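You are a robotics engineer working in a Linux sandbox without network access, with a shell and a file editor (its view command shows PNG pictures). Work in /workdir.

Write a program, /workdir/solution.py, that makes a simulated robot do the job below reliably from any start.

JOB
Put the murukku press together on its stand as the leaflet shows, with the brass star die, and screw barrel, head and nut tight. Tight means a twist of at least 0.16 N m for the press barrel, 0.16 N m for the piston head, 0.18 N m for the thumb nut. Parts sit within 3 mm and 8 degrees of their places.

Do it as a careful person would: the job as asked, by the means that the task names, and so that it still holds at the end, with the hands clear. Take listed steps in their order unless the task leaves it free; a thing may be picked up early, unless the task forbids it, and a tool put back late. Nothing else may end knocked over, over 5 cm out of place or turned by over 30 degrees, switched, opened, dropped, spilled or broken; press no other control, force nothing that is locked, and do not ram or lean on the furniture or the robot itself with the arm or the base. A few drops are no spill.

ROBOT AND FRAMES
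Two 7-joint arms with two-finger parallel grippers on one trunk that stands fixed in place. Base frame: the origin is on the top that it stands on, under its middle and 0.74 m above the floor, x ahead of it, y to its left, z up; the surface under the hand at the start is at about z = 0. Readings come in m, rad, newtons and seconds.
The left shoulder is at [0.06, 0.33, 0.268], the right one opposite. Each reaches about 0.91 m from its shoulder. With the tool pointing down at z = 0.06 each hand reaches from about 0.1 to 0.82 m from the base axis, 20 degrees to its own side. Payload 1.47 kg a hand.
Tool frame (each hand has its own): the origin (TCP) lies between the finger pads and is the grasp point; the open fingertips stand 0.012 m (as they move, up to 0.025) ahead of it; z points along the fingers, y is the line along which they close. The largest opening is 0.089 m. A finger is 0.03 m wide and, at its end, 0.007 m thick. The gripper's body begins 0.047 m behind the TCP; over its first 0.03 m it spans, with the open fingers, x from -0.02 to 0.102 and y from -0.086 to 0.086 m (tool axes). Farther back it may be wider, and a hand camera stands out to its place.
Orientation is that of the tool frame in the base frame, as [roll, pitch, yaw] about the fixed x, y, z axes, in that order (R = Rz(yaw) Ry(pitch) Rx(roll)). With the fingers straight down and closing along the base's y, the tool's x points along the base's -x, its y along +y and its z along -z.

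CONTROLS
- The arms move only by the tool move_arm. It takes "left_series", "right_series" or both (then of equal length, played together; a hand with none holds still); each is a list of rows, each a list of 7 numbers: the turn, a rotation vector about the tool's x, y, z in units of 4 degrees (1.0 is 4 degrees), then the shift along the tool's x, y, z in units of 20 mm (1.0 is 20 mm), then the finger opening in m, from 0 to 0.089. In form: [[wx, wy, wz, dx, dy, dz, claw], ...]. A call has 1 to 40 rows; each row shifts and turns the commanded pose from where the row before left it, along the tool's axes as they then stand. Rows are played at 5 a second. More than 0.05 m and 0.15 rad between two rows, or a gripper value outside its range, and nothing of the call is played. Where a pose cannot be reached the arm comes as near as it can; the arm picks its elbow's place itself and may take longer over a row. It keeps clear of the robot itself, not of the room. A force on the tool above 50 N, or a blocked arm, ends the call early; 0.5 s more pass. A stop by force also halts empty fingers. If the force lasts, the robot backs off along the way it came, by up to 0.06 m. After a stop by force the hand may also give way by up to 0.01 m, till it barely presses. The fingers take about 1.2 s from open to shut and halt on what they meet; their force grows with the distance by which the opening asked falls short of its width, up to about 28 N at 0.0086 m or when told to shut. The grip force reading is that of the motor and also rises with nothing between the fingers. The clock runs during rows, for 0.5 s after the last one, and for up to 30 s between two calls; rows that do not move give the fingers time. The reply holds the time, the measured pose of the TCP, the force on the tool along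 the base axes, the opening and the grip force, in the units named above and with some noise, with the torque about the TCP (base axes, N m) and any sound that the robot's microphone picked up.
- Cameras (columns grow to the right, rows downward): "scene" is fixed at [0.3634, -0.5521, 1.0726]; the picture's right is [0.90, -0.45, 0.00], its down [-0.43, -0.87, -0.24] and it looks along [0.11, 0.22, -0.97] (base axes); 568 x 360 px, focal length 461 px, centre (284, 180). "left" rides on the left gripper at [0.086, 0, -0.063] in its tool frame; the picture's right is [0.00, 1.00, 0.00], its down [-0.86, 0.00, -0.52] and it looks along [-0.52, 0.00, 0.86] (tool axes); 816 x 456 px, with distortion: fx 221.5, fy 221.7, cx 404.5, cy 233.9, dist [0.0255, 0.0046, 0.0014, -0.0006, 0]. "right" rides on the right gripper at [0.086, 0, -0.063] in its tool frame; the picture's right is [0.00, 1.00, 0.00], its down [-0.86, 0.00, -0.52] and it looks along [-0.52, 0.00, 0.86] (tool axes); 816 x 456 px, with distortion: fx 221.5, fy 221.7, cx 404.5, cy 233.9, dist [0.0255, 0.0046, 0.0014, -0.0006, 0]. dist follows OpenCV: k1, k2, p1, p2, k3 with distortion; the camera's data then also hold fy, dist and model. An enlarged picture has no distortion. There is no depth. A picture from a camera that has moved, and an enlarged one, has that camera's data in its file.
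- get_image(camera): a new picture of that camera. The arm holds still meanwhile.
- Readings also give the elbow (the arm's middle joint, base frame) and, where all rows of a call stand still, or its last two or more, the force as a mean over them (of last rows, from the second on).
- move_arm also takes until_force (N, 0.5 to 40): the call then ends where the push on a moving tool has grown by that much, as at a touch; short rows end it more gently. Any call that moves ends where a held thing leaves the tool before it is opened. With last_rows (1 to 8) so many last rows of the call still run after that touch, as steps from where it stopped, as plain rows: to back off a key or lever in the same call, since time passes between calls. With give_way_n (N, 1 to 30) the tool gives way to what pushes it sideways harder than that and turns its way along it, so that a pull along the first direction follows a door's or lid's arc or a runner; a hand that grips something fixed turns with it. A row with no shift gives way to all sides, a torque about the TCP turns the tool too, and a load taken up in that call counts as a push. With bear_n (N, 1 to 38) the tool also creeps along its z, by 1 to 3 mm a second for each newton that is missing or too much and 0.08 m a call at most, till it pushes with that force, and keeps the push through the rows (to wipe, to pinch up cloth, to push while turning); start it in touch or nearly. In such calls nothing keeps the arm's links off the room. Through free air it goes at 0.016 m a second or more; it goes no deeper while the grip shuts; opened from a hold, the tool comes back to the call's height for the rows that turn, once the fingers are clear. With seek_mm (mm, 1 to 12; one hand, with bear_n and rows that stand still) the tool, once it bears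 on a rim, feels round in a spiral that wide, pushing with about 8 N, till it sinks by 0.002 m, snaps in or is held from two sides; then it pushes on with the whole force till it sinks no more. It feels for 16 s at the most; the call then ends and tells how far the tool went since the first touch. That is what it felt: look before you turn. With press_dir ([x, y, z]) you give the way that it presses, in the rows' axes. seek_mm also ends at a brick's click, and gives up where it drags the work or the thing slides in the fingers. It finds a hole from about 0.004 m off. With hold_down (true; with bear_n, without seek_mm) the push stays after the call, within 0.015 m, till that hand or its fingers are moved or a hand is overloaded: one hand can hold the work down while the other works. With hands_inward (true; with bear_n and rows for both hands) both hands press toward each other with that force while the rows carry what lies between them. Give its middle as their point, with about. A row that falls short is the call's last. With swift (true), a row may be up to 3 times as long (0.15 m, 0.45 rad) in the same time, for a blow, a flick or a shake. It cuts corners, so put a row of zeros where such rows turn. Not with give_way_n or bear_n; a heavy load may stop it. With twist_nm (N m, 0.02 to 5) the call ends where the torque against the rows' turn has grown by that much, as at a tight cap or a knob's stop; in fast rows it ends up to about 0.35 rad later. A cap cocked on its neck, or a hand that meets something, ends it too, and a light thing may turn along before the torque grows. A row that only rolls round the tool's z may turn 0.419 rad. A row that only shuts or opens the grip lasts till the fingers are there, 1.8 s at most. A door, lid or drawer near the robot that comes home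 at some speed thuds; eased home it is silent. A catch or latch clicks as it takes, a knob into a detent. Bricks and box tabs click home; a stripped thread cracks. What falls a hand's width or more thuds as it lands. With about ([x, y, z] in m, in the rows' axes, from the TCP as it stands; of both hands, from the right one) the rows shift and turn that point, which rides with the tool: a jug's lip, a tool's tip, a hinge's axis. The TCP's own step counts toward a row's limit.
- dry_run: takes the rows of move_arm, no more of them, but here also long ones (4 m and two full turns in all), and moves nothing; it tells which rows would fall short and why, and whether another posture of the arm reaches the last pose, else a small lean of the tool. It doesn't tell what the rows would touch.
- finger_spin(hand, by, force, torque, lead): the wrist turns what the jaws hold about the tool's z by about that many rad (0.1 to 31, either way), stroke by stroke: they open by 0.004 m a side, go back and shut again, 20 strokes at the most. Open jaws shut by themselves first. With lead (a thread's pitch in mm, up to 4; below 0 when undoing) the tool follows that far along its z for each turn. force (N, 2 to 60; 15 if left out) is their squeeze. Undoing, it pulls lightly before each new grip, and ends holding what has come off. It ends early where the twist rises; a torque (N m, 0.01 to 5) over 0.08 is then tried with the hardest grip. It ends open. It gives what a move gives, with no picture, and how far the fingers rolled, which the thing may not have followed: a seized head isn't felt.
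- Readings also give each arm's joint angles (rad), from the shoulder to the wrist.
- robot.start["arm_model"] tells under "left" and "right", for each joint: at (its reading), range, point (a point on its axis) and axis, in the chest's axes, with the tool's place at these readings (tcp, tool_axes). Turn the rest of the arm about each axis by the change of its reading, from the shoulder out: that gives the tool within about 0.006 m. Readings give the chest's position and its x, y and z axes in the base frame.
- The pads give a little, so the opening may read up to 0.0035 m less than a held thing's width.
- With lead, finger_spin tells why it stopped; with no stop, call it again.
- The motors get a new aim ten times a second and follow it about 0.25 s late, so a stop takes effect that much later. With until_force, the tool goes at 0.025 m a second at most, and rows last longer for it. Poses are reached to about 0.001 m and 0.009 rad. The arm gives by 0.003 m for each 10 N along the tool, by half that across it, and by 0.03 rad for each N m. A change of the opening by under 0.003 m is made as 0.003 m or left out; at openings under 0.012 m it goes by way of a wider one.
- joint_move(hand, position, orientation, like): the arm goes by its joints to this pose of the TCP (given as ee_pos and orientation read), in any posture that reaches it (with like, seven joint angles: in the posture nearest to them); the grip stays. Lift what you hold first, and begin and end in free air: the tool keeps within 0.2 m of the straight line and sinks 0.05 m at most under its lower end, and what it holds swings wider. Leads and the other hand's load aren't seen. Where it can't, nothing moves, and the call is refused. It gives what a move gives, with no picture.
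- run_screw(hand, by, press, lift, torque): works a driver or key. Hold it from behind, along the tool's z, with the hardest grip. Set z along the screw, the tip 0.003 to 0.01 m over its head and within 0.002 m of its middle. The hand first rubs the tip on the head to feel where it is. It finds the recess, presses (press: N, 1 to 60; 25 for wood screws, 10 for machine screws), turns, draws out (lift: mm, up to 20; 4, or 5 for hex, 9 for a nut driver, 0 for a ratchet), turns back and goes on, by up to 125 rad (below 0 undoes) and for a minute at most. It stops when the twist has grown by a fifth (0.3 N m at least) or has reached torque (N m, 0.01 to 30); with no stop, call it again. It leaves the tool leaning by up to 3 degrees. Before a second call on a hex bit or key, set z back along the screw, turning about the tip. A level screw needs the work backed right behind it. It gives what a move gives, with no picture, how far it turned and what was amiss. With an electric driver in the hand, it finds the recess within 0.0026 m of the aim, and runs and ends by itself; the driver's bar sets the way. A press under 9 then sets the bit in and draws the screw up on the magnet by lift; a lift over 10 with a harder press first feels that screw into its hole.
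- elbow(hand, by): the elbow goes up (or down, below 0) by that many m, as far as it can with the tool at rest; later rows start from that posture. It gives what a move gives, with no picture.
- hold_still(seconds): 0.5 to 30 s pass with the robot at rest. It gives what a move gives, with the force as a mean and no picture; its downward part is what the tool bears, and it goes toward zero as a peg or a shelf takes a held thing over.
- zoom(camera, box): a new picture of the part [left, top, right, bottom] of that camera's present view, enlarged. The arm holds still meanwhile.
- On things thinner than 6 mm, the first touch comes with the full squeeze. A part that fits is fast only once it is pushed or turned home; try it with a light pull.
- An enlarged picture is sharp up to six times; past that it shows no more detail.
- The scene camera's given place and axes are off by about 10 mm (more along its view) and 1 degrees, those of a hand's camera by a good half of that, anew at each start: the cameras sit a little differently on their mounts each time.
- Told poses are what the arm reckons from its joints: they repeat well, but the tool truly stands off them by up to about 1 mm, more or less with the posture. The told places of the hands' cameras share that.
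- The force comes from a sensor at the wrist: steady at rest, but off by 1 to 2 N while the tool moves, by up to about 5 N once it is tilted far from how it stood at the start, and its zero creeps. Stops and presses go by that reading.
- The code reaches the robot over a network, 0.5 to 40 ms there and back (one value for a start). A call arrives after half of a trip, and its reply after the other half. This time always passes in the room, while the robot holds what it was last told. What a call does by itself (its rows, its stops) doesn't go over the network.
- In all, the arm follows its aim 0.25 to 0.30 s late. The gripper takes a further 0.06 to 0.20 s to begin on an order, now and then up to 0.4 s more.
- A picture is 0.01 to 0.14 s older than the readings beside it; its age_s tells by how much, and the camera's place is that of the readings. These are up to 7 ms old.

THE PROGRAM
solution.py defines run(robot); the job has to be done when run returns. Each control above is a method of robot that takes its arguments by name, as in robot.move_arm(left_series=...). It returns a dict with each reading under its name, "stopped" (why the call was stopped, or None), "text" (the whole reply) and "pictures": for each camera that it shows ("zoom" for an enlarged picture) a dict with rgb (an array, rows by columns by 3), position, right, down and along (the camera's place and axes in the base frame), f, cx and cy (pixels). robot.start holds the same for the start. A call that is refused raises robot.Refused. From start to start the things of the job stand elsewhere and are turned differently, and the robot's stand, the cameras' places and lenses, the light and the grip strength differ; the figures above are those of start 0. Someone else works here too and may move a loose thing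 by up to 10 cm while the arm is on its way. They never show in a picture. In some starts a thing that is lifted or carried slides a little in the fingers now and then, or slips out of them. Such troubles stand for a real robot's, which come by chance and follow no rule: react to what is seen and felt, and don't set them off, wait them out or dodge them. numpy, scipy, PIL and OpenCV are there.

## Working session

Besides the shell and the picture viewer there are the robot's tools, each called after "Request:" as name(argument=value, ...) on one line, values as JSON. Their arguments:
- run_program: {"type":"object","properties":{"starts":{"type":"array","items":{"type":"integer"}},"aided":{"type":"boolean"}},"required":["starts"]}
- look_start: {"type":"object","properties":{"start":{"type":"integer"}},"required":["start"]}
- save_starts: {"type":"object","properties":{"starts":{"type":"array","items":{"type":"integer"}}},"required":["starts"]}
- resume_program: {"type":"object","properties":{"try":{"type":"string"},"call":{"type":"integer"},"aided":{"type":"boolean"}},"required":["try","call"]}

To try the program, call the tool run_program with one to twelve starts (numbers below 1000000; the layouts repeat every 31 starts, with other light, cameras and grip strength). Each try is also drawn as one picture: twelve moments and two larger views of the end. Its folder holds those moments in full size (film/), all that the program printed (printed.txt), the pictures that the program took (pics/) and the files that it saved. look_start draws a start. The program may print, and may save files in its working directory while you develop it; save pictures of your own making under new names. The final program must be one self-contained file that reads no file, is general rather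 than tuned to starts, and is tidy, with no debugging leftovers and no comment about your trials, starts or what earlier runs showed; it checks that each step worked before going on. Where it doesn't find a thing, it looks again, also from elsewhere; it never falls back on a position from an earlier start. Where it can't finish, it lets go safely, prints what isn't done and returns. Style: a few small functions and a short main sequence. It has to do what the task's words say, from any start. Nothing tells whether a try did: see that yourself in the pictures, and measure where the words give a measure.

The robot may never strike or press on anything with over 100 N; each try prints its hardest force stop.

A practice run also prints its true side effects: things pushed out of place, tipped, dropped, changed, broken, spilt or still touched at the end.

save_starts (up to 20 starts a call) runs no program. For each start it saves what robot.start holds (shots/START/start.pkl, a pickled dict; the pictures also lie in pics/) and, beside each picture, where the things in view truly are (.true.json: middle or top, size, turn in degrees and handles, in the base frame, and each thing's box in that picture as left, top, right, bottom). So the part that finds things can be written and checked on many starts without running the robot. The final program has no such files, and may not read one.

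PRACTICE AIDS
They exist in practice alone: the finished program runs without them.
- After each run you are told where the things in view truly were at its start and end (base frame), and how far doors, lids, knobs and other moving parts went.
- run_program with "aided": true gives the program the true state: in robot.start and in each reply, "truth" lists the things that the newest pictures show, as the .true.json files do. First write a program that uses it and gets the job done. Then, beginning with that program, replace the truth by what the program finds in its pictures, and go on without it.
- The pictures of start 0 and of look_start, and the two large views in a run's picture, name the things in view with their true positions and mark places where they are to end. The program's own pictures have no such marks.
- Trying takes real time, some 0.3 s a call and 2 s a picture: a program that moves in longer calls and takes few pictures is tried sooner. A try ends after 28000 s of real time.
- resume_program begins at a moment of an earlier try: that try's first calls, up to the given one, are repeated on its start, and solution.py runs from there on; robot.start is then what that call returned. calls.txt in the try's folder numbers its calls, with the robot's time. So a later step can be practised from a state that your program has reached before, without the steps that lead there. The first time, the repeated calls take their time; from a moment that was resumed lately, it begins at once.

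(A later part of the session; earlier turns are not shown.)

```bash
cd /workdir/dev/src; cat a_geom.py b_parts.py c_view.py
```

```text
"""Puts the murukku press together: ring, star die, barrel, piston head, crank, washer, thumb nut."""
import contextlib
import functools
import heapq
import itertools
import math

import cv2
import numpy as np
from scipy import linalg, ndimage
from scipy.spatial import ConvexHull, cKDTree
from scipy.spatial.transform import Rotation

MM = 0.001
X, Y, Z = np.eye(3)
DOWN = np.diag([-1.0, 1.0, -1.0])


class Trouble(Exception):
    """A step did not work out."""


class NoRoom(Trouble):
    """A hand cannot get to where it is needed."""


# ---------------------------------------------------------------- geometry

def unit(v):
    return np.asarray(v, float) / np.linalg.norm(v)


def turn(vector):
    return cv2.Rodrigues(np.asarray(vector, float))[0]


def turn_vector(matrix):
    return Rotation.from_matrix(matrix).as_rotvec()


def swing(a, b):
    """The shortest turn that takes the direction a to b."""
    axis = np.cross(a, b)
    if np.linalg.norm(axis) < 1e-9:
        return np.eye(3) if np.dot(a, b) > 0 else turn(math.pi * unit(np.cross(a, [0.6, 0.48, 0.64])))
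    return turn(unit(axis) * math.atan2(np.linalg.norm(axis), np.dot(a, b)))


def level(angle):
    return np.array([math.cos(angle), math.sin(angle), 0.0])


def bearing(v):
    return math.atan2(v[1], v[0])


def wrap(angle, period=2 * math.pi):
    return (angle + period / 2) % period - period / 2


def pose(place=(0, 0, 0), axes=np.eye(3)):
    result = np.eye(4)
    result[:3, :3], result[:3, 3] = axes, place
    return result


def inverse(frame):
    return pose(-frame[:3, :3].T @ frame[:3, 3], frame[:3, :3].T)


def apply(frame, points):
    return np.asarray(points) @ frame[:3, :3].T + frame[:3, 3]


def shifted(frame, shift):
    return pose(frame[:3, 3] + shift, frame[:3, :3])


def from_above(place, yaw):
    """A tool pose with the fingers straight down; at yaw 0 they close along y."""
    return pose(place, turn(yaw * Z) @ DOWN)


def tilt_of(frame):
    return math.degrees(math.acos(np.clip(frame[2, 2], -1, 1)))


def gap(a, b):
    return float(np.linalg.norm(a[:3, 3] - b[:3, 3]))


def box(x, y, z):
    return np.array(list(itertools.product(x, y, z)), float)


def lathe(*profile, x=0.0):
    """The corners of a convex body of revolution; the profile is (radius, height) in mm."""
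    angles = np.linspace(0, 2 * math.pi, 48, endpoint=False)
    return MM * np.vstack([np.c_[x + r * np.cos(angles), r * np.sin(angles), np.full(48, z)] for r, z in profile])


def in_polygon(points, polygon):
    """How far points lie inside a convex polygon whose corners run counter-clockwise."""
    edges = np.roll(polygon, -1, 0) - polygon
    inward = np.c_[-edges[:, 1], edges[:, 0]] / (np.linalg.norm(edges, axis=1)[:, None] + 1e-12)
    return (points @ inward.T - (polygon * inward).sum(1)).min(1)


def hull_order(points):
    return cv2.convexHull(points.astype(np.float32), returnPoints=False)[:, 0]


def ramp(value, low, high):
    return np.clip((value - low) / (high - low), 0, 1)


def skin(corners, spacing):
    """Points scattered over the surface of a convex body."""
    faces = corners[ConvexHull(corners).simplices]
    areas = np.linalg.norm(np.cross(faces[:, 1] - faces[:, 0], faces[:, 2] - faces[:, 0]), axis=1) / 2
    chance, count = np.random.default_rng(0), int(areas.sum() / spacing ** 2)
    chosen = faces[chance.choice(len(faces), count, p=areas / areas.sum())]
    return np.vstack([corners, (chance.dirichlet(np.ones(3), count)[..., None] * chosen).sum(1)])


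def box_distance(points, boxes):
    """The least distance from any of the points to any of the boxes; below 0 inside."""
    places, (low, high) = np.ascontiguousarray(points.T, np.float32)[:, None], np.float32(boxes.transpose(1, 2, 0))[..., None]
    beyond = np.maximum(low - places, places - high)
    depth = beyond.max(0).min(initial=1.0)
    return float(depth if depth < 0 else (np.maximum(beyond, 0) ** 2).sum(0).min(initial=1.0) ** 0.5)


# ---------------------------------------------------------------- the things

class Thing:
    """Convex pieces, each with its colour, round an upright z axis that starts at the foot.

    A waist is a round stretch to take it by: its x, its z, its width, and how far the fingertips go past it, in mm.
    A flat is the same for a stretch that is taken by its upper and lower face.
    The rests are the angles about x, in degrees, at which it can lie. A two-way thing is the same upside down.
    """

    def __init__(self, name, pieces, waists=(), rests=(0,), hole=(), flats=(), two_way=False, spacing=3.5 * MM):
        self.name, self.pieces, self.rests, self.hole, self.two_way = name, pieces, rests, hole, two_way
        self.waists, self.flats = MM * np.array(waists), MM * np.array(flats)
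        self.colours = [colour for colour in ("brass", "wood") if colour in dict(pieces)] or [pieces[0][0]]
        self.corners = np.vstack([points for _, points in pieces])
        self.skin = np.vstack([skin(points, spacing) for _, points in pieces])
        self.middle = (self.corners.min(0) + self.corners.max(0)) / 2
        self.radius = np.linalg.norm(self.corners - self.middle, axis=1).max()
        self.height = self.corners[:, 2].max()
        self.thin, self.tall = self.height < 5 * MM, self.height > 0.05
        self.pose, self.lost_at, self.mirages, self.turns = None, None, [], 0.0

    @property
    def centre(self):
        return apply(self.pose, self.middle)

    @property
    def top(self):
        return apply(self.pose, self.corners)[:, 2].max()

    def flipped(self):
        return self.pose @ pose(self.height * Z, turn(math.pi * X))

    def on_edge(self, frame):
        return bool(self.thin and abs(frame[2, 2]) < 0.3)

    def like_poses(self):
        return [self.pose, self.flipped()] if self.two_way else [self.pose]

    def lose(self):
        self.lost_at, self.pose = self.centre, None


def make_things():
    disc = lathe((24.5, 0), (24.5, 2.4))
    lever = MM * np.vstack([box([0], (-7, 7), (0.5, 4.2)), box([66], (-8.5, 8.5), (0.5, 4.2))])
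    things = [
        Thing("stand", [("wood", lathe((58, 16), (58, 19.6), (57.3, 21.3), (55.6, 22))),
                        ("shade", lathe((58, 0), (58, 16)))]),
        Thing("barrel", [("brass", lathe((24.5, 0), (24.5, 95)))], [(0, z, 50, 9) for z in (78, 47, 17)], (0, 90)),
        Thing("ring", [("brass", lathe((29, 0), (29, 16)))], [(0, 11, 58, 4)], (0, 90, 180),
              [lathe((18, 0)), lathe((18, 3)), lathe((25.5, 16))]),
        Thing("head", [("brass", lathe((20, 0), (21.8, 2), (21.8, 6))), ("brass", lathe((8, 6), (8, 13))),
                       ("steel", lathe((6, 13), (6, 102))), ("brass", lathe((29, 71.5), (29, 87))),
                       ("brass", lathe((10, 87), (9, 97))), ("steel", lathe((8, 102), (8, 107))),
                       ("steel", MM * box((-4, 4), (-4, 4), (107, 118))), ("steel", lathe((3, 118), (3, 131)))],
              [(0, 79.5, 58, 8)], (0, 84, 120)),
        Thing("star die", [("brass", disc)], [(0, 1.2, 49, 4.7)], (0, 90), two_way=True),
        Thing("crank", [("brass", lathe((10.5, 0), (10.5, 12))), ("brass", lever),
                        ("wood", lathe((8, 4.2), (10, 30), (9.5, 40), (7, 46), x=63))],
              [(0, 7.5, 21, 5), (63, 31, 20, 9)], (0, 35, -35, 90, -90), flats=[(0, 6, 12, 5), (32, 2.3, 3.7, 5)]),
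        Thing("nut", [("brass", lathe((8, 0), (8, 4.5))), ("brass", lathe((14, 4.5), (14, 14)))],
              [(0, 9.5, 28, 5)], (0, 50, 90, 180)),
        Thing("copper die", [("wood", disc)]),
        Thing("steel die", [("dull steel", disc)]),
        Thing("washer", [("steel", lathe((11, 0), (11, 3)))], [(0, 1.5, 22, 4.5)], (0, 90), two_way=True),
    ]
    return {thing.name: thing for thing in things}


LEVELS = (0.0, 0.012, 0.021)
BOARDS = [MM * box((-half, half), (-100, 100), (0, 12)) for half in (125, 110)]
LEAFLET = MM * np.vstack([box((-210, 210), (-97, 97), [0]), box((-210, 210), (43, 97), [265])])

# ---------------------------------------------------------------- pictures

def logs(rgb):
    return np.log(cv2.GaussianBlur(rgb.astype(np.float32), (0, 0), 0.8) + 6)


def standing_out(image, size):
    """How far the spots that are smaller than this size rise above the ground round them."""
    small = cv2.resize(np.float32(image), None, fx=min(1, 21 / size), fy=min(1, 21 / size), interpolation=cv2.INTER_AREA)
    ground = cv2.morphologyEx(small, cv2.MORPH_OPEN, cv2.getStructuringElement(cv2.MORPH_ELLIPSE, (21, 21)))
    return np.maximum(image - cv2.resize(cv2.dilate(ground, None), image.shape[::-1]), 0)


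class Eye:
    """What is learnt about a camera: its mounting error, and the tint that the bluish table has in it."""

    def __init__(self, picture):
        self.error, self.calibrated = np.eye(4), False
        pixels = logs(picture["rgb"]).reshape(-1, 3)
        lit = pixels[pixels[:, 1] > np.percentile(pixels[:, 1], 70) - 0.5]
        warmth = lit[:, 0] - lit[:, 2]
        self.tint = np.median((lit - lit[:, 1:2])[warmth < np.percentile(warmth, 30)], 0)


class View:
    """An undistorted picture with its camera, sorted by colours."""

    def __init__(self, picture, eye, hiding=()):
        axes = Rotation.from_matrix(np.c_[picture["right"], picture["down"], picture["along"]]).as_matrix()
        self.told, self.eye = pose(picture["position"], axes), eye
        self.f, self.middle = picture["f"], np.array([picture["cx"], picture["cy"]]) - 0.5
        rgb = np.ascontiguousarray(picture["rgb"])
        self.seen = np.ones(rgb.shape[:2], np.uint8)
        if "dist" in picture:
            lens = np.array([[self.f, 0, self.middle[0]], [0, picture["fy"], self.middle[1]], [0, 0, 1]])
            plain = np.array([[self.f, 0, self.middle[0]], [0, self.f, self.middle[1]], [0, 0, 1]])
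            rgb, white = (cv2.undistort(image, lens, np.array(picture["dist"]), None, plain)
                          for image in (rgb, 255 * self.seen))
            self.seen = (white == 255).astype(np.uint8)
        self.rgb, self.maps = rgb, {}
        self.seen[[0, -1]] = self.seen[:, [0, -1]] = 0
        for corners in hiding:
            self.paint(self.seen, corners, 0)

    @property
    def camera(self):
        return self.told @ self.eye.error

    def project(self, points):
        local = apply(inverse(self.camera), points)
        depth = np.maximum(local[..., 2], 0.004)
        return self.middle + self.f * local[..., :2] / depth[..., None], depth

    def paint(self, image, corners, value):
        pixels = np.clip(self.project(corners)[0], -2e4, 2e4)
        cv2.fillConvexPoly(image, np.int32(np.round(pixels[hull_order(pixels)])), value)

    def likeness(self, name):
        """For each pixel how much it looks like that stuff, from 0 to 1; steel is grey on a plain ground."""
        plain = logs(self.rgb)
        r, g, b = np.moveaxis(plain - self.eye.tint, -1, 0)
        light = g - np.percentile(g, 70)
        if name == "brass":
            glare = ramp(np.exp(plain[..., :2].min(-1)), 238, 254)
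            return np.maximum(ramp(g - b, 0.2, 0.5) * ramp(2 * g - r - b, 0.02, 0.22), glare)
        if name == "wood":
            return ramp(r - g, 0.18, 0.43) * ramp(r + b - 2 * g, -0.25, -0.05)
        if name == "table":
            return ramp(b - r, -0.2, -0.08) * ramp(light, -0.9, -0.5)
        if name == "paper":
            return ramp(r - b, 0.08, 0.2) * ramp(b - r, -0.6, -0.45) * ramp(light, -0.7, -0.3)
        if name == "board":
            return ramp(-light, 0.3, 0.7) * ramp(b - r, -0.5, -0.3)
        size = {"steel": 0.04, "dull steel": 0.09}[name] * self.f / self.camera[2, 3]
        return ramp(standing_out(g, size) + 3 * standing_out(r - b, size), 0.18, 0.68) * ramp(b - r, -0.65, -0.45)

    def colour(self, name):
        """The likeness, with NaN where the view is blocked and along the picture's border."""
        if name not in self.maps:
            self.maps[name] = np.where(self.seen, self.likeness(name), np.nan).astype(np.float32)
        return self.maps[name]

    def sample(self, name, pixels):
        return ndimage.map_coordinates(self.colour(name), np.moveaxis(pixels[..., ::-1], -1, 0), order=1, cval=np.nan)

    def covers(self, point):
        pixel, depth = self.project(point)
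        return depth > 0.03 and (0 < pixel).all() and (pixel < self.seen.shape[::-1]).all()

    def shows(self, name, points):
        """The likeness at the nearest pixel to each point."""
        local = points.astype(np.float32) @ np.float32(self.camera[:3, :3]) - np.float32(self.camera[:3, 3] @ self.camera[:3, :3])
        scale = self.f / np.maximum(local[..., 2], 1e-4)
        image = self.colour(name)
        u, v = (np.clip(local[..., axis] * scale + np.float32(self.middle[axis] + 0.5), 0, size - 1).astype(np.intp)
                for axis, size in enumerate(image.shape[::-1]))
        return image[v, u]
```

```bash
cd /workdir/dev/src; cat d_fit.py e_arm.py
```

```text
# ---------------------------------------------------------------- fitting outlines to pictures

def trace(view, corners, spacing):
    """Points along the outline of a convex piece: in space, in the picture, their outward normals, the polygon."""
    pixels, depth = view.project(corners)
    order = hull_order(pixels)
    polygon, ahead = pixels[order], np.roll(order, -1)
    edges = pixels[ahead] - polygon
    lengths = np.linalg.norm(edges, axis=1) + 1e-9
    ends = np.cumsum(lengths)
    count = int(np.clip(ends[-1] * depth.mean() / view.f / spacing, 12, 150))
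    along = (np.arange(count) + 0.5) * ends[-1] / count
    edge = np.searchsorted(ends, along)
    share = (1 - (ends[edge] - along) / lengths[edge])[:, None]
    points = corners[order[edge]] * (1 - share) + corners[ahead[edge]] * share
    normals = np.c_[edges[edge, 1], -edges[edge, 0]] / lengths[edge, None]
    return points, view.project(points)[0], normals, polygon


def outline(view, thing, frame, others=()):
    """The visible outline of a thing, piece by piece: colour, points, pixels, normals."""
    traced = [(colour, *trace(view, apply(frame, corners), 1.5 * MM)) for colour, corners in thing.pieces]
    margin = 1.0 * MM * view.f / view.project(frame[:3, 3])[1]
    covers = [polygon for *_, polygon in traced] + list(others)
    result = []
    for index, (colour, points, pixels, normals, _) in enumerate(traced):
        if colour in thing.colours:
            free = np.ones(len(points), bool)
            for other, polygon in enumerate(covers):
                if other != index:
                    free &= in_polygon(pixels, polygon) < -margin
            result.append((colour, points[free], pixels[free], normals[free]))
    rims = [trace(view, apply(frame, corners), 1.5 * MM) for corners in thing.hole]
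    for points, pixels, normals, own in rims:
        free = np.ones(len(points), bool)
        for *_, polygon in rims:
            free &= (polygon is own) | (in_polygon(pixels, polygon) > 0)
        for polygon in others:
            free &= in_polygon(pixels, polygon) < -margin
        result.append((thing.pieces[0][0], points[free], pixels[free], -normals[free]))
    return [piece for piece in result if len(piece[1])]


def find_edges(view, colour, pixels, normals, reach):
    """Where along each normal the colour ends, in pixels, and how clearly; NaN where that is hidden."""
    step = max(0.6, reach / 8)
    offsets = step * np.arange(-11, 12)
    profile = view.sample(colour, pixels[:, None] + offsets[:, None] * normals[:, None])
    hidden = np.isnan(profile[:, 8:15]).any(1)
    drop = np.nan_to_num(profile[:, :-1] - profile[:, 1:])
    where = (offsets[1:] + offsets[:-1]) / 2
    window = np.ones(5)
    strength = ndimage.convolve1d(drop, window, mode="constant")
    best = np.argmax(strength * np.exp(-0.5 * (where / (8 * step)) ** 2), 1)
    near = np.maximum(drop, 0) * (np.abs(np.arange(len(where)) - best[:, None]) <= 3)
    found = (near * where).sum(1) / (near.sum(1) + 1e-6)
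    return found, np.where(hidden, np.nan, np.clip(strength[np.arange(len(best)), best], 0, 1))


def edge_terms(view, thing, frame, others, reach):
    """Misses of the outline in m, their clearness, and their slopes for the thing's and the camera's motion."""
    camera, terms = view.camera, []
    for colour, points, pixels, normals in outline(view, thing, frame, others):
        local = apply(inverse(camera), points)
        scale = np.maximum(local[:, 2], 0.004) / view.f
        miss, clear = find_edges(view, colour, pixels, normals, reach / scale.mean())
        slope = np.c_[normals, -(normals * (pixels - view.middle) / view.f).sum(1)]
        world = slope @ camera[:3, :3].T
        terms.append(np.c_[miss * scale, clear, scale, world, np.cross(points - frame[:3, 3], world),
                           -slope, -np.cross(local, slope)])
    terms = np.vstack(terms) if terms else np.zeros((0, 15))
    return terms[~np.isnan(terms[:, 1])]


def silhouettes(view, things):
    polygons = []
    for thing in things:
        for _, corners in thing.pieces:
            pixels = view.project(apply(thing.pose, corners))[0]
            polygons.append(pixels[hull_order(pixels)])
    return polygons


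def nudge(frame, step):
    return pose(frame[:3, 3] + step[:3], turn(step[3:]) @ frame[:3, :3])


LOOSE = np.array([0.02, 0.02, 0.02, 0.5, 0.5, 0.5])
RESTING = np.array([0.02, 0.02, 1e-6, 1e-5, 1e-5, 0.5])
GRIPPED = np.array([0.005, 0.002, 0.005, 0.01, 0.15, 0.01])
COARSE_TO_FINE = MM * np.array([10, 8, 5, 3, 2, 1.5, 1.5])
DRIFT = 2 * MM


def solve_step(terms, slopes, reach, prior, moved):
    """A robust least-squares step that shrinks the misses, held back by the prior's spreads."""
    miss, clear, pixel = terms[:, 0], terms[:, 1], terms[:, 2]
    spread, step = np.maximum(reach / 3, pixel), np.zeros(len(prior))
    for _ in range(3):
        weight = clear ** 2 / (spread ** 2 + (miss - slopes @ step) ** 2) / 10
        step = np.linalg.solve(slopes.T * weight @ slopes + np.diag(prior ** -2.0),
                               slopes.T @ (weight * miss) - moved / prior ** 2)
    return step, float(np.mean((clear > 0.35) & (np.abs(miss - slopes @ step) < 1.0 * MM + pixel)))


def change(start, frame):
    return np.r_[frame[:3, 3] - start[:3, 3], turn_vector(frame[:3, :3] @ start[:3, :3].T)]


def fit(thing, start, views, freedom=LOOSE, reaches=COARSE_TO_FINE, others=(), axes=np.eye(3)):
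    """The pose near start at which the thing's outline matches the pictures, and the share of it that does.

    The freedom tells how far it may shift along the axes and turn about them. Each picture may be a little off.
    The share is NaN if too little of the outline is in sight.
    """
    frame, match, basis, drifts = start, 0.0, np.kron(np.eye(2), axes), np.zeros((len(views), 3))
    covers, prior = [silhouettes(view, others) for view in views], np.r_[freedom, np.full(drifts.size, DRIFT / 2)]
    for reach in reaches:
        shares = [edge_terms(view, thing, shifted(frame, drift), cover, reach)
                  for view, drift, cover in zip(views, drifts, covers)]
        if sum(map(len, shares)) < 24:
            return frame, math.nan
        terms, own = np.vstack(shares), linalg.block_diag(*(share[:, 3:6] for share in shares))
        moved = np.r_[change(start, frame) @ basis, drifts.ravel()]
        step, match = solve_step(terms, np.c_[terms[:, 3:9] @ basis, own], reach, prior, moved)
        frame, drifts = nudge(frame, basis @ step[:6]), drifts + step[6:].reshape(-1, 3)
    return frame, match * (1 - 0.6 * ramp(np.linalg.norm(drifts, axis=1).mean(), 0.7 * DRIFT, 2 * DRIFT))


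def fit_mounting(eye, stand, views, others):
    """Learns a camera's mounting error, and the stand's place, from pictures of the stand from many sides."""
    start, match = stand.pose, 0.0
    prior = np.r_[RESTING, [0.008] * 3, [0.015] * 3]
    for reach in np.r_[0.02, 0.02, COARSE_TO_FINE]:
        terms = np.vstack([edge_terms(view, stand, stand.pose, silhouettes(view, others), reach) for view in views])
        moved = np.r_[change(start, stand.pose), change(np.eye(4), eye.error)]
        step, match = solve_step(terms, terms[:, 3:], reach, prior, moved)
        stand.pose = nudge(stand.pose, step[:6])
        eye.error = eye.error @ pose(step[6:9], turn(step[9:]))
    return match


# ---------------------------------------------------------------- the arms

OPEN, SHUT = 0.089, 0.0
JOINT_MARGINS = np.array([0.3, 0.3, 0.3, 0.1, 0.3, 0.3, 0.3])


def finger_tip(width):
    """How far the fingertips stand ahead of the TCP at this opening."""
    return math.sqrt(0.055 ** 2 - (width / 2 - 0.009) ** 2) - 0.0298


@functools.cache
def gripper_boxes(width):
    """The gripper at this opening as boxes in the tool frame: lowest and highest corners."""
    half, tip = width / 2, finger_tip(width)
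    finger = [((-0.015, half, tip - 0.015), (0.015, half + 0.0075, tip)),
              ((-0.016, half, tip - 0.040), (0.016, half + 0.014, tip - 0.015)),
              ((-0.016, half, tip - 0.062), (0.016, half + 0.036, tip - 0.036))]
    mirrored = [((low[0], -high[1], low[2]), (high[0], -low[1], high[2])) for low, high in finger]
    body = [((-0.020, -half - 0.042, -0.095), (0.020, half + 0.042, -0.047)),
            ((-0.030, -0.058, -0.100), (0.030, 0.058, -0.060)),
            ((-0.042, -0.062, -0.170), (0.042, 0.062, -0.090)),
            ((0.068, -0.018, -0.100), (0.110, 0.018, -0.047)),
            ((0.035, -0.012, -0.135), (0.080, 0.012, -0.070)),
            ((-0.058, -0.022, -0.180), (-0.030, 0.022, -0.068)),
            ((-0.046, -0.046, -0.310), (0.046, 0.046, -0.170))]
    return np.array(finger + mirrored + body)


@functools.cache
def gripper_corners(width):
    return [box(*limits.T) for limits in gripper_boxes(width)]


class Chain:
    """The joints of one arm. Its methods take many postures or poses at once."""

    def __init__(self, model, chest):
        self.zero, self.limits = np.array(model["at"]), np.array(model["range"])
        self.pivots = apply(chest, model["point"])
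        self.axes = np.array([chest[:3, :3] @ unit(axis) for axis in model["axis"]])
        self.tool = chest @ pose(model["tcp"], Rotation.from_matrix(np.transpose(model["tool_axes"])).as_matrix())
        self.shoulder = self.pivots[0]

    def forward(self, joints):
        """The tool's poses, and the places and axes of the joints."""
        frames, pivots, axes = np.tile(np.eye(4), (len(joints), 1, 1)), [], []
        for pivot, axis, angles in zip(self.pivots, self.axes, (joints - self.zero).T):
            pivots.append(frames[:, :3, :3] @ pivot + frames[:, :3, 3])
            axes.append(frames[:, :3, :3] @ axis)
            step = np.tile(np.eye(4), (len(joints), 1, 1))
            step[:, :3, :3] = Rotation.from_rotvec(angles[:, None] * axis).as_matrix()
            step[:, :3, 3] = pivot - step[:, :3, :3] @ pivot
            frames = frames @ step
        return frames @ self.tool, np.stack(pivots, 1), np.stack(axes, 1)

    def solve(self, goals):
        """The postures with the elbow up that reach these poses, and how far each keeps from the arm's limits."""
        joints = np.tile([0.0, 0.3, 0.0, 1.3, 0.0, 1.0, 0.0], (len(goals), 1))
        wrists = goals[:, :3, 3] - 0.27 * goals[:, :3, 2] - self.shoulder
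        ahead = bearing(self.forward(joints[:1])[0][0, :3, 3] - self.shoulder)
        joints[:, 0] = np.sign(self.axes[0, 2]) * wrap(np.arctan2(wrists[:, 1], wrists[:, 0]) - ahead)
        frames, _, axes = self.forward(joints)
        twist = Rotation.from_matrix(goals[:, :3, :3] @ frames[:, :3, :3].transpose(0, 2, 1)).as_quat()
        joints[:, 6] = wrap(2 * np.arctan2((twist[:, :3] * axes[:, 6]).sum(1), twist[:, 3]))
        for _ in range(25):
            frames, pivots, axes = self.forward(joints)
            turns = Rotation.from_matrix(goals[:, :3, :3] @ frames[:, :3, :3].transpose(0, 2, 1)).as_rotvec()
            miss = np.c_[goals[:, :3, 3] - frames[:, :3, 3], 0.2 * turns]
            slopes = np.concatenate([np.cross(axes, frames[:, None, :3, 3] - pivots), 0.2 * axes], 2)
            weighted = slopes * np.array([1, 1, 0.2, 1, 0.5, 1, 1])[:, None]
            damped = slopes.transpose(0, 2, 1) @ weighted + 2e-4 * np.eye(6)
            step = (weighted @ np.linalg.solve(damped, miss[..., None]))[..., 0]
            joints += step / np.maximum(1, np.abs(step).max(1) / 0.4)[:, None]
        joints[:, 6] = wrap(joints[:, 6])
        room = (np.minimum(joints - self.limits[:, 0], self.limits[:, 1] - joints) - JOINT_MARGINS).min(1)
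        room = np.minimum(room, 20 * (0.635 - np.linalg.norm(pivots[:, 5] - self.shoulder, axis=1)))
        return joints, np.where(np.linalg.norm(miss, axis=1) < 1 * MM, room, -1.0)

    def bodies(self, goals):
        """For each tool pose, points along the upper arm, the forearm and the wrist, and the room left to the joints."""
        goals = np.array(goals)
        joints, room = self.solve(goals)
        pivots, hands = self.forward(joints)[1], goals[:, :3, 3] - 0.05 * goals[:, :3, 2]
        links = ((pivots[:, 1], pivots[:, 3]), (pivots[:, 3], pivots[:, 5]), (hands - 0.25 * goals[:, :3, 2], hands))
        return np.concatenate([np.linspace(*ends, 6, axis=1) for ends in links], 1), room


class Arm:
    """One arm with its gripper and camera. It tracks the commanded pose (aim), to which the rows add.

    Its posts are where it may wait while the other arm works; its load is the thing that it carries.
    """

    def __init__(self, robot, side):
        self.robot, self.side, self.lens = robot, side, robot.start["pictures"][side]
        chest = pose(robot.start["chest position"], np.transpose(robot.start["chest axes"]))
        self.chain = Chain(robot.start["arm_model"][side], chest)
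        self.read(robot.start)
        self.aim, self.claw, self.eye = self.pose, OPEN, Eye(self.lens)
        self.mount = inverse(self.pose) @ View(self.lens, self.eye).told
        self.load = self.grasp = None
        self.outward = bearing(self.pose[:3, 3] - self.chain.shoulder)
        self.posts, self.steadying = [], False

    def drawn_in(self, angle):
        """A pose high up and near the shoulder, this far round from where the hand stood at first."""
        place = self.chain.shoulder * (1, 1, 0) + 0.25 * level(self.outward + angle) + 0.55 * Z
        return from_above(place, self.outward + angle + math.pi)

    @property
    def waiting(self):
        return any(gap(self.pose, post) < 0.02 for post in self.posts)

    def read(self, reply):
        reading = {key[len(self.side) + 1:]: value for key, value in reply.items() if key.startswith(self.side)}
        self.pose = pose(reading["ee_pos"], Rotation.from_euler("xyz", reading["orientation"]).as_matrix())
        self.joints, self.width = np.array(reading["joint angles"]), reading["gripper_width"]
        self.force = np.linalg.norm(reading["ft_force"])
        return reply

    def rows(self, goals, stride=0.04, angle=0.13):
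        rows, frame = [], self.aim
        for goal in goals:
            shift, spin = goal[:3, 3] - frame[:3, 3], turn_vector(frame[:3, :3].T @ goal[:3, :3])
            count = max(1, math.ceil(max(np.linalg.norm(shift) / stride, np.linalg.norm(spin) / angle)))
            for index in range(count):
                axes = frame[:3, :3] @ turn(spin * index / count)
                row = [*np.degrees(spin / count) / 4, *axes.T @ shift / count / 0.02, self.claw]
                rows.append([float(number) for number in row])
            frame = goal
        return rows

    def play(self, rows, **options):
        try:
            return self.read(self.robot.move_arm(**{self.side + "_series": rows}, **options))
        except self.robot.Refused as refusal:
            raise Trouble(f"the {self.side} arm refuses: {refusal}") from refusal

    def off(self, frame):
        """How far the tool is from a pose, counting a radian as 0.1 m."""
        miss = change(self.pose, frame)
        return np.linalg.norm(miss[:3]) + 0.1 * np.linalg.norm(miss[3:])

    def move(self, *goals, stride=0.04, **options):
        """Goes through the poses; tells why it was stopped, if it was."""
        rows = self.rows(goals, stride)
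        for first in range(0, len(rows), 40):
            stopped = self.play(rows[first:first + 40], **options)["stopped"]
            if stopped:
                self.aim = self.pose
                return stopped
        self.aim = goals[-1] if self.off(goals[-1]) < 3 * MM else self.pose
        return None

    def go(self, *goals, stride=0.04):
        """Goes through free air, and makes sure that it has arrived."""
        for _ in range(3):
            stopped = self.move(*goals, stride=stride)
            if stopped:
                raise Trouble(f"the {self.side} arm was stopped: {stopped}")
            miss = self.off(goals[-1])
            if miss < 2 * MM:
                return
            self.aim, goals = self.pose, goals[-1:]
            if self.force > 9:
                raise Trouble(f"the {self.side} arm has met something")
            if miss > 0.04:
                break
        if miss > 4 * MM:
            raise Trouble(f"the {self.side} arm fell short")

    def can_go(self, goals):
        rows = self.rows(goals, stride=0.3, angle=1.0)
        return "would fall short" not in self.robot.dry_run(**{self.side + "_series": rows})["text"]

    def roll(self, angle, step=0.41, wait=0, **options):
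        """Turns about the tool's z, clockwise as seen from behind; tells whether a twist has stopped it."""
        count = math.ceil(abs(angle) / step)
        still = [0.0] * 6 + [self.claw]
        turning = [0.0, 0.0, math.degrees(angle / max(count, 1)) / 4, 0.0, 0.0, 0.0, self.claw]
        stopped = self.play(([still] * wait + [turning] * count)[:40], **options)["stopped"]
        self.aim = self.pose if options or stopped else self.aim @ pose(axes=turn(angle * Z))
        if stopped and "torque" not in stopped:
            raise Trouble(f"the {self.side} hand was stopped: {stopped}")
        return bool(stopped)

    def grip(self, claw):
        self.claw = float(np.clip(claw, SHUT, OPEN))
        self.play(self.rows([self.aim]))

    def shut_on(self, width):
        """Shuts the fingers; tells whether they hold something of this width."""
        self.grip(SHUT)
        return self.holds(width)

    def holds(self, width):
        return max(width - 4.5 * MM, 0.5 * MM) < self.width < width + 2 * MM

    def feel(self, goal, force=4.0, stride=MM):
        """Creeps toward a pose; tells whether it has touched something."""
        stopped = self.move(goal, stride=stride, until_force=force)
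        if stopped and "left the tool" in stopped:
            raise Trouble(f"the {self.side} hand has lost its load")
        return bool(stopped)

    def own_parts(self):
        return [apply(self.pose, 1.03 * corners) for corners in gripper_corners(self.width)[:7]]

    def look(self):
        return View(self.robot.get_image(camera=self.side)["pictures"][self.side], self.eye, self.own_parts())

    def zoom(self, place, radius, between_fingers=False):
        """An enlarged view of the ball of this radius round a place."""
        height, width = self.lens["rgb"].shape[:2]
        local = apply(inverse(self.pose @ self.mount @ self.eye.error), place)
        middle = np.array([self.lens["cx"], self.lens["cy"]]) + self.lens["f"] * local[:2] / local[2]
        half = np.clip(self.lens["f"] * radius * np.linalg.norm(local) / local[2] ** 2, height / 12, height / 2)
        half = half * np.array([width / height, 1])
        middle = np.clip(middle, half, (width, height) - half)
        corners = [int(number) for number in (*(middle - half), *(middle + half))]
        picture = self.robot.zoom(camera=self.side, box=corners)["pictures"]["zoom"]
        return View(picture, self.eye, () if between_fingers else self.own_parts())
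```

```bash
cd /workdir/dev/src; cat f_world.py g_find.py
```

```text
# ---------------------------------------------------------------- the room and the ways through it

FAR = 0.04
COLUMN = [lathe((66, 0), (66, 200)), lathe((66, 160), (90, 200), (90, 360))]
MAST = [lathe((52, 0), (52, 90)), MM * box((-140, 85), (-28, 28), (80, 125)),
        MM * np.vstack([box((-25, 25), (-22, 22), [120]), box((-250, -200), (-22, 22), [900])])]


class World:
    """All that is known of the workplace."""

    def __init__(self, robot):
        self.things = make_things()
        self.arms = [Arm(robot, side) for side in ("left", "right")]
        columns = [corners + arm.chain.shoulder * (1, 1, 0) for arm in self.arms for corners in COLUMN]
        self.robot_skin = np.vstack([skin(corners, 0.012) for corners in MAST + columns])
        self.leaflet = Thing("leaflet", [("paper", LEAFLET)], spacing=0.012)
        self.boards = [Thing("board", [("board", corners)], spacing=4 * MM) for corners in BOARDS]
        self.walls, self.bare = np.zeros((0, 4)), np.zeros((0, 3))
        self.stack, self.gauged_by, self.chance = [self.things["stand"]], None, np.random.default_rng(0)

    @property
    def axis(self):
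        """Where the axis of the press meets the table."""
        return self.stack[-1].pose[:3, 3] * (1, 1, 0)

    def take_off(self, part):
        self.stack.remove(part)
        part.lose()

    def place_leaflet(self, frame):
        """The leaflet stands at the back wall; the bench is taken to end a little beyond the robot's work."""
        self.leaflet.pose = frame
        shoulders = apply(inverse(frame), [arm.chain.shoulder for arm in self.arms])[:, 0]
        limits = [(-Y, 0.1), (-X, max(0.72, shoulders.max() + 0.15)), (X, max(0.72, 0.25 - shoulders.min()))]
        self.walls = np.array([[*inward, distance] for inward, distance in limits]) @ inverse(frame)
        for arm in self.arms:
            arm.posts = [arm.drawn_in(0)]
            for way in (0.45, -0.45):
                posts = (arm.drawn_in(way * count) for count in range(1, 4))
                arm.posts += itertools.takewhile(lambda post: self.has_room(arm, post), posts)

    def has_room(self, arm, post):
        bodies, room = arm.chain.bodies([post])
        hand = self.clearance([post], gripper_boxes(OPEN), self.robot_skin)
        return room[0] > 0 and self.inside_walls(bodies[0, 3:]).min() > 0.08 and hand >= FAR

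    def other(self, arm):
        return self.arms[arm is self.arms[0]]

    def located(self, but=()):
        return [thing for thing in self.things.values() if thing.pose is not None and thing not in but]

    def obstacles(self, but=()):
        things = [apply(thing.pose, thing.skin)
                  for thing in self.located(but) + self.boards + [self.leaflet] if thing.pose is not None]
        hands = [apply(arm.pose, skin(corners, 0.008))
                 for arm in self.arms if arm.steadying for corners in gripper_corners(arm.width)]
        return np.vstack([self.robot_skin] + things + hands)

    def inside_walls(self, points):
        return (points @ self.walls[:, :3].T + self.walls[:, 3]).min(-1, initial=1.0)

    def on_bench(self, places):
        """Those of the places that are not behind a wall, under the leaflet or in the robot."""
        outline = apply(self.leaflet.pose, LEAFLET)[:, :2]
        axes = cKDTree([(0, 0)] + [arm.chain.shoulder[:2] for arm in self.arms])
        return places[(self.inside_walls(places) > 0) & (axes.query(places[:, :2])[0] > 0.075)
                      & (in_polygon(places[:, :2], outline[hull_order(outline)]) < 0)]

    def clearance(self, frames, boxes, points, corners=None, ample=FAR):
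        """The least distance of the boxes, carried through these poses, to the points, the table and the walls."""
        if corners is None:
            corners = boxes[:, list(itertools.product((0, 1), repeat=3)), range(3)].reshape(-1, 3)
        placed = np.vstack([apply(frame, corners) for frame in frames])
        least = min(ample, placed[:, 2].min(), self.inside_walls(placed).min() - 0.02)
        low, high = boxes[:, 0].min(0)[:, None] - ample, boxes[:, 1].max(0)[:, None] + ample
        for frame in frames:
            if least > -2 * MM:
                local = frame[:3, :3].T @ points.T - (frame[:3, 3] @ frame[:3, :3])[:, None]
                least = min(least, box_distance(local[:, ((local > low) & (local < high)).all(0)].T, boxes))
        return least

    def distances(self, arm, bodies):
        """How far each of these bodies of an arm keeps from the other arm at each place where that may wait."""
        other = self.other(arm)
        waiting = other.chain.bodies([other.pose] if other.steadying else other.posts)[0]
        return np.array([cKDTree(body).query(bodies)[0].min(1) for body in waiting])

    def reaches(self, arm, frames, ease=0.0):
        """For each tool pose, whether the arm gets there at ease, clear of walls, leaflet and the other arm."""
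        bodies, room = arm.chain.bodies(frames)
        limbs = bodies[:, 3:12]
        clear = self.distances(arm, bodies).max(0) > (0.1 if self.other(arm).steadying else 0.14)
        clear &= self.inside_walls(limbs).min(1) > 0.08
        clear &= cKDTree(apply(self.leaflet.pose, self.leaflet.skin)).query(limbs)[0].min(1) > 0.08
        return clear & (room > ease)


def between(start, goal, stride=0.02):
    step = change(start, goal)
    count = max(1, math.ceil(max(np.linalg.norm(step[:3]) / stride, np.linalg.norm(step[3:]) / (6 * stride))))
    return [nudge(start, step * (index + 1) / count) for index in range(count)]


def within_reach(arm, frame):
    """The pose, drawn toward the shoulder as far as the arm needs it."""
    wrist = frame[:3, 3] - 0.27 * frame[:3, 2] - arm.chain.shoulder
    excess = np.linalg.norm(wrist[:2]) - math.sqrt(max(0.67 ** 2 - wrist[2] ** 2, 0.01))
    return shifted(frame, -max(excess, 0) * unit(wrist * (1, 1, 0)))


def routes(arm, goal):
    """Ways to the goal, the lowest first: up, across with the wrist turning the way that its joint allows, down."""
    start, end = arm.aim, arm.chain.solve(goal[None])[0][0]
    count = 2 + int(max(np.abs(end - arm.joints).max() / 0.35, gap(start, goal) / 0.08))
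    arc = arm.chain.forward(np.linspace(arm.joints, end, count))[0]
    line = np.linspace(start[:3, 3], goal[:3, 3], count)
    for height in (0.0, 0.1, 0.14, 0.18, 0.22, 0.27, 0.32, 0.38, 0.44):
        if height == 0 or height > line[:, 2].min():
            for bend in (0.0, 1.0, -1.0):
                places = line + bend * (arc[:, :3, 3] - line) * (1, 1, 0)
                places[:, 2] = np.maximum(places[:, 2], height)
                axes = [start[:3, :3], *arc[1:-1, :3, :3], goal[:3, :3]]
                stops = [pose(*stop) for stop in zip(places, axes)]
                yield [within_reach(arm, stop) if height else stop for stop in stops] + [goal]


def route_is_free(world, arm, route, widening):
    """Whether hand and load keep a safe distance; from a tight place at either end it has to grow at this rate."""
    frames = [frame for pair in zip([arm.aim] + route, route) for frame in between(*pair)]
    points = world.obstacles(but=[arm.load])
    bodies = [(np.eye(4), gripper_boxes(max(arm.width, arm.claw)), None)]
    if arm.load:
        bounds = np.array([(corners.min(0), corners.max(0)) for _, corners in arm.load.pieces])
        bodies.append((arm.grasp.hold, bounds, arm.load.corners))
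    for offset, boxes, corners in bodies:
        ends = [(end, world.clearance([end @ offset], boxes, points, corners)) for end in (arm.aim, route[-1])]
        for frame in frames[::-1]:
            needed = min(room - 2 * MM + widening * max(0, gap(frame, end) - 0.03) for end, room in ends)
            if world.clearance([frame @ offset], boxes, points, corners) < min(needed, 0.015):
                return False
    return True


def go_by_free_route(world, arm, goal, onward=()):
    """Goes to a pose if there is a free way there, and on from there through the onward poses."""
    free = ((route, stride) for widening, stride in ((1.0, 0.03 if arm.load else 0.045), (0.03, 0.015))
            for route in routes(arm, goal) if route_is_free(world, arm, route, widening))
    for route, stride in itertools.islice(free, 7):
        if arm.can_go(route + list(onward)):
            arm.go(*route, stride=stride)
            return True
    return False


def make_way(world, arm, goal):
    """Sends the other arm to the post that leaves an arm the most room on its way."""
    other = world.other(arm)
    if not other.steadying:
        bodies = arm.chain.bodies(between(arm.aim, goal, 0.1))[0]
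        room = np.minimum(world.distances(arm, bodies).min(1), 0.24)
        away = np.array([gap(other.pose, post) for post in other.posts])
        for index in np.argsort(0.04 * (away > 0.02) + 0.02 * away - room):
            if away[index] < 0.02 or go_by_free_route(world, other, other.posts[index]):
                break


def try_travel(world, arm, goal, onward=()):
    make_way(world, arm, goal)
    return go_by_free_route(world, arm, goal, onward)


def travel(world, arm, goal):
    """Moves the hand, with what it holds, to a pose in free air."""
    if not try_travel(world, arm, goal):
        raise Trouble(f"no free way for the {arm.side} arm")


# ---------------------------------------------------------------- finding things in pictures

def spread(places, turns):
    """Every one of the turns at every one of the places."""
    frames = np.tile(np.eye(4), (len(places), len(turns), 1, 1))
    frames[..., :3, :3], frames[..., :3, 3] = turns, np.asarray(places)[:, None]
    return frames.reshape(-1, 4, 4)


def headings(step, end=360):
    return [turn(math.radians(angle) * Z) for angle in range(0, end, step)]


def grid(middle, half, step):
    line = np.arange(-half, half, step)
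    return np.dstack([*np.meshgrid(line + middle[0], line + middle[1]), np.zeros((len(line),) * 2)]).reshape(-1, 3)


def agreement(views, marks, frames):
    """For each pose, how well the pictures show the marks, each a colour, a weight and some points."""
    if len(frames) > 4000:
        return np.concatenate([agreement(views, marks, half) for half in np.array_split(frames, 2)])
    total = np.zeros(len(frames))
    for colour, weight, points in marks:
        placed = points @ frames[:, :3, :3].transpose(0, 2, 1) + frames[:, None, :3, 3]
        shown = np.reshape([view.shows(colour, placed) for view in views], (len(views), *placed.shape[:2]))
        counts = np.isfinite(shown).sum(0)
        total += weight * (np.nansum(shown, 0) / np.maximum(counts, 1) * np.minimum(1, counts / 2)).mean(1)
    return total


def best_place(views, marks, frames, step, angle):
    """The level pose, searched from those given, at which the pictures show the marks best, and how well."""
    scores = agreement(views, marks, frames)
    for scale in 0.6 ** np.arange(1, 7):
        turns = [turn(math.radians(sign * scale * angle) * Z) for sign in (-1, 0, 1)]
        nudges = spread(scale * step * box((-1, 0, 1), (-1, 0, 1), [0]), turns)
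        frames = (frames[np.argsort(-scores)[:12], None] @ nudges).reshape(-1, 4, 4)
        scores = agreement(views, marks, frames)
    return frames[scores.argmax()], scores.max()


def circle(radius, x=0.0, y=0.0, count=8):
    return np.array([(x, y, 0) + radius * level(2 * math.pi * index / count) for index in range(count)])


def leaflet_marks():
    """The leaflet's brown drawings, the paper round them and along its rim, and the table before it."""
    face = pose(-0.0965 * Y, turn(math.radians(62) * X))
    drawings = [(-148, 212, 22, 44), (-102, 25, 17, 30), (94, 41, 26, 41)]
    brown = np.vstack([circle(inner, x, y) for x, y, inner, _ in drawings])
    paper = np.vstack([circle(outer, x, y, 2) for x, y, _, outer in drawings]
                      + [box(range(-200, 201, 50), [7], [0]), box((-204, 204), (40, 90, 140), [0])])
    table = np.vstack([box(range(-200, 201, 50), [-106], [0]), box((-222, 222), [-90], [0])])
    return [("wood", 0.4, apply(face, MM * brown)), ("paper", 0.3, apply(face, MM * paper)), ("table", 0.3, MM * table)]


def find_leaflet(views):
    frames = spread(grid((0, 0), 1.0, 0.025), headings(8))
    distance = np.linalg.norm(frames[:, :3, 3], axis=1)
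    facing = (frames[:, :3, 1] * frames[:, :3, 3]).sum(1) > 0.4 * distance
    ahead = (frames[:, 0, 3] > 0) & (distance > 0.3) & (distance < 1.0)
    return best_place(views, leaflet_marks(), frames[facing & ahead], 0.025, 8)


def stand_marks():
    on_top, around = circle(0.048, count=24) + 0.022 * Z, circle(0.074, count=24) + 0.011 * Z
    return [("wood", 1.0, on_top), ("wood", -1.0, around)]


def rim(half, beyond, height):
    """Points that run round a rectangle, this far outside it."""
    (x, y), along = half + beyond, np.linspace(-0.9, 0.9, 7)
    return np.vstack([box(x * along, (-y, y), [height]), box((-x, x), y * along, [height])])


def find_board(board, views, middle, others):
    """The pose of a board near a place, and how well the pictures show it there."""
    inside, outside = rim(board.corners.max(0)[:2], -0.008, board.height), rim(board.corners.max(0)[:2], 0.012, 0)
    marks = [("board", 0.5, inside), ("table", -0.5, inside), ("table", 0.5, outside), ("board", -0.5, outside)]
    frame, score = best_place(views, marks, spread(grid(middle, 0.2, 0.016), headings(6, 180)), 0.016, 6)
    return fit(board, frame, views, RESTING, others=others)[0], score


def resting(thing, angle):
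    """The pose of a thing that lies at this angle with its middle above the origin."""
    axes = turn(math.radians(angle) * X)
    return pose(-((thing.corners - thing.middle) @ axes[2]).min() * Z, axes) @ pose(-thing.middle)


def crest_marks(disc, frame):
    """The shining upper rim of a disc that stands on edge, and points round it; its faces mirror the table."""
    middle, normal = apply(frame, disc.middle), frame[:3, 2]
    along = disc.radius * unit(np.cross(normal, Z))
    crest = middle + np.array([math.sin(angle) * along + math.cos(angle) * disc.radius * Z for angle in np.linspace(-0.8, 0.8, 9)])
    around = np.vstack([crest[::2] + 0.007 * normal, crest[::2] - 0.007 * normal, crest[4] + np.outer((-1.6, 1.6), along)])
    return [(disc.colours[0], 1.0, crest), (disc.colours[0], -1.0, around)]


def marks_of(thing, frame):
    """Points that show the colours of a thing in this pose, seen from above, and points round it that do not."""
    if thing.on_edge(frame):
        return crest_marks(thing, frame)
    pieces = [(colour, apply(frame, corners)) for colour, corners in thing.pieces if colour in thing.colours]
    points = np.random.default_rng(0).uniform(-1, 1, (4000, 2)) * (thing.radius + 0.012)
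    depths = np.array([in_polygon(points, corners[hull_order(corners[:, :2]), :2]) for _, corners in pieces])
    if thing.hole and abs(frame[2, 2]) > 0.9:
        depths = np.minimum(depths, np.linalg.norm(points, axis=1) - thing.hole[0][:, 0].max())
    nearest, depth = depths.argmax(0), depths.max(0)
    points = np.c_[points, np.array([corners[:, 2].mean() for _, corners in pieces])[nearest]]
    colours = np.array([colour for colour, _ in pieces])[nearest]
    inside, outside = np.flatnonzero(depth > 2 * MM)[:30], np.flatnonzero(np.abs(depth + 0.008) < 0.003)[:30]
    return [(thing.colours[0], -1.0, points[outside])] + [
        (colour, np.mean(colours[inside] == colour), points[inside][colours[inside] == colour])
        for colour in set(colours[inside])]


def proposals(thing, views, places, others):
    """Poses, at some of the places, at which the pictures show something like the thing."""
    patch = [(thing.colours[0], 1.0, np.zeros((1, 3)))]
    coloured = np.max([agreement(views, patch, spread(places + z * Z, [np.eye(3)])) for z in (0.003, 0.022, 0.033)], 0) > 0.45
    taken = [apply(other.pose, other.skin)[:, :2] for other in others]
    free = cKDTree(np.vstack(taken + [[(9, 9)]])).query(places[:, :2])[0] > 4 * MM
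    near = cKDTree(np.vstack([places[coloured & free], 9 * Z])).query(places)[0] < 0.7 * thing.radius
    places, found = np.vstack([places[near & free] + z * Z for z in LEVELS]), []
    for angle in thing.rests if len(places) else ():
        frame = resting(thing, angle)
        is_round = angle % 180 == 0 and thing.name != "crank"
        frames = spread(places, headings(360 if is_round else 20))
        scores = agreement(views, marks_of(thing, frame), frames)
        for _ in range(3):
            best = frames[scores.argmax()]
            found.append((scores.max(), best @ frame))
            alike = (np.linalg.norm(frames[:, :2, 3] - best[:2, 3], axis=1) < thing.radius / 2)
            scores[alike & (frames[:, :3, 0] @ best[:3, 0] > 0)] = -1
    least = max([0.25] + [0.6 * score for score, _ in found])
    return [frame for score, frame in found if score >= least]


def settle(thing, start, views, others):
    """The pose near start that matches the pictures, put level where the thing stands flat, and its match."""
    place = apply(start, thing.middle)
    views = sorted((view for view in views if view.covers(place)), key=lambda view: gap(view.camera, start))[:4]
    if thing.on_edge(start) and "steel" in thing.colours:
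        frame, score = best_place(views, crest_marks(thing, shifted(start, -place)), pose(place)[None], 3 * MM, 15)
        return frame @ shifted(start, -place), min(score + 0.1, 0.7)
    others = [other for other in others if np.linalg.norm(other.centre - place) < other.radius + thing.radius + 0.06]
    frame, match = fit(thing, start, views, others=others)
    upright = swing(frame[:3, 2], np.sign(frame[2, 2]) * Z) @ frame[:3, :3]
    flat = pose(apply(frame, thing.middle), upright) @ pose(-thing.middle)
    low = apply(flat, thing.corners)[:, 2].min()
    drop = min((height - low for height in LEVELS), key=abs)
    if abs(frame[2, 2]) > (0.95 if thing.tall else 0.85) and (abs(drop) < 6 * MM or len(views) == 1):
        flat, flat_match = fit(thing, shifted(flat, drop * Z), views, RESTING, COARSE_TO_FINE[2:], others)
        if flat_match > match - 0.12 or abs(frame[2, 2]) > 0.995:
            return flat, flat_match + 0.1
    return frame, match


def plain_band(along, roughness):
    """The distance between the thread and the groove at the barrel's end from which the places along it count."""
    capped = np.minimum(roughness, np.percentile(roughness[(along > MM) & (along < 8 * MM)], 70))
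    falling = np.convolve(capped, np.repeat((-1, 1), 11), "same")
    thread = along[np.argmax(np.where(np.abs(along - 8.5 * MM) < 3 * MM, falling, -9))]
    groove = np.where(np.abs(along - thread - 12.5 * MM) < 2.5 * MM, ndimage.gaussian_filter1d(roughness, 2.5), -9)
    return along[np.argmax(groove)] - thread


def ends_mistaken(barrel, views):
    """Whether a lying barrel points the other way: its plain band is 11 mm wide at the foot, and 13 at the top."""
    along, lead = np.arange(-25, 501) * 0.2 * MM, 0.0
    for view in views:
        facing = bearing(apply(inverse(barrel.pose), view.camera[:3, 3]))
        strip = [0.025 * level(facing + angle) + along[:, None] * Z for angle in np.linspace(-0.9, 0.9, 40)]
        pixels = view.project(apply(barrel.pose, strip))[0].astype(np.float32)
        light = logs(cv2.remap(view.rgb, pixels, None, cv2.INTER_LINEAR))[..., 1]
        roughness = np.abs(np.gradient(light, axis=1)).mean(0)
        lead += plain_band(along, roughness) - plain_band(along, roughness[::-1])
    return lead > 0


def top_mistaken(nut, views):
    """Whether a level nut is the other way up: on its back, its dark hole stands above the knurled wheel."""
    lead, hole = 0.0, np.vstack([circle(radius * MM, count=16) for radius in (1.5, 2, 2.5)])
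    for view in views:
        frame = fit(nut, nut.pose, [view], RESTING, COARSE_TO_FINE[3:])[0]
        face, light = apply(frame, 9.25 * MM * Z) + 4.75 * MM * Z, logs(view.rgb)[..., 1]
        for sign, rise in ((1, 0.0), (-1, 4.5 * MM)):
            lead += sign * ndimage.map_coordinates(light, view.project(face + rise * Z + hole)[0].T[::-1], order=1).mean()
    return lead * nut.pose[2, 2] > 0


def mistaken(thing, views):
    """Whether a thing that has the same outline both ways has been taken the wrong way round."""
    if thing.name == "barrel":
        return abs(thing.pose[2, 2]) < 0.5 and ends_mistaken(thing, views)
    return thing.name == "nut" and abs(thing.pose[2, 2]) > 0.99 and top_mistaken(thing, views)
```

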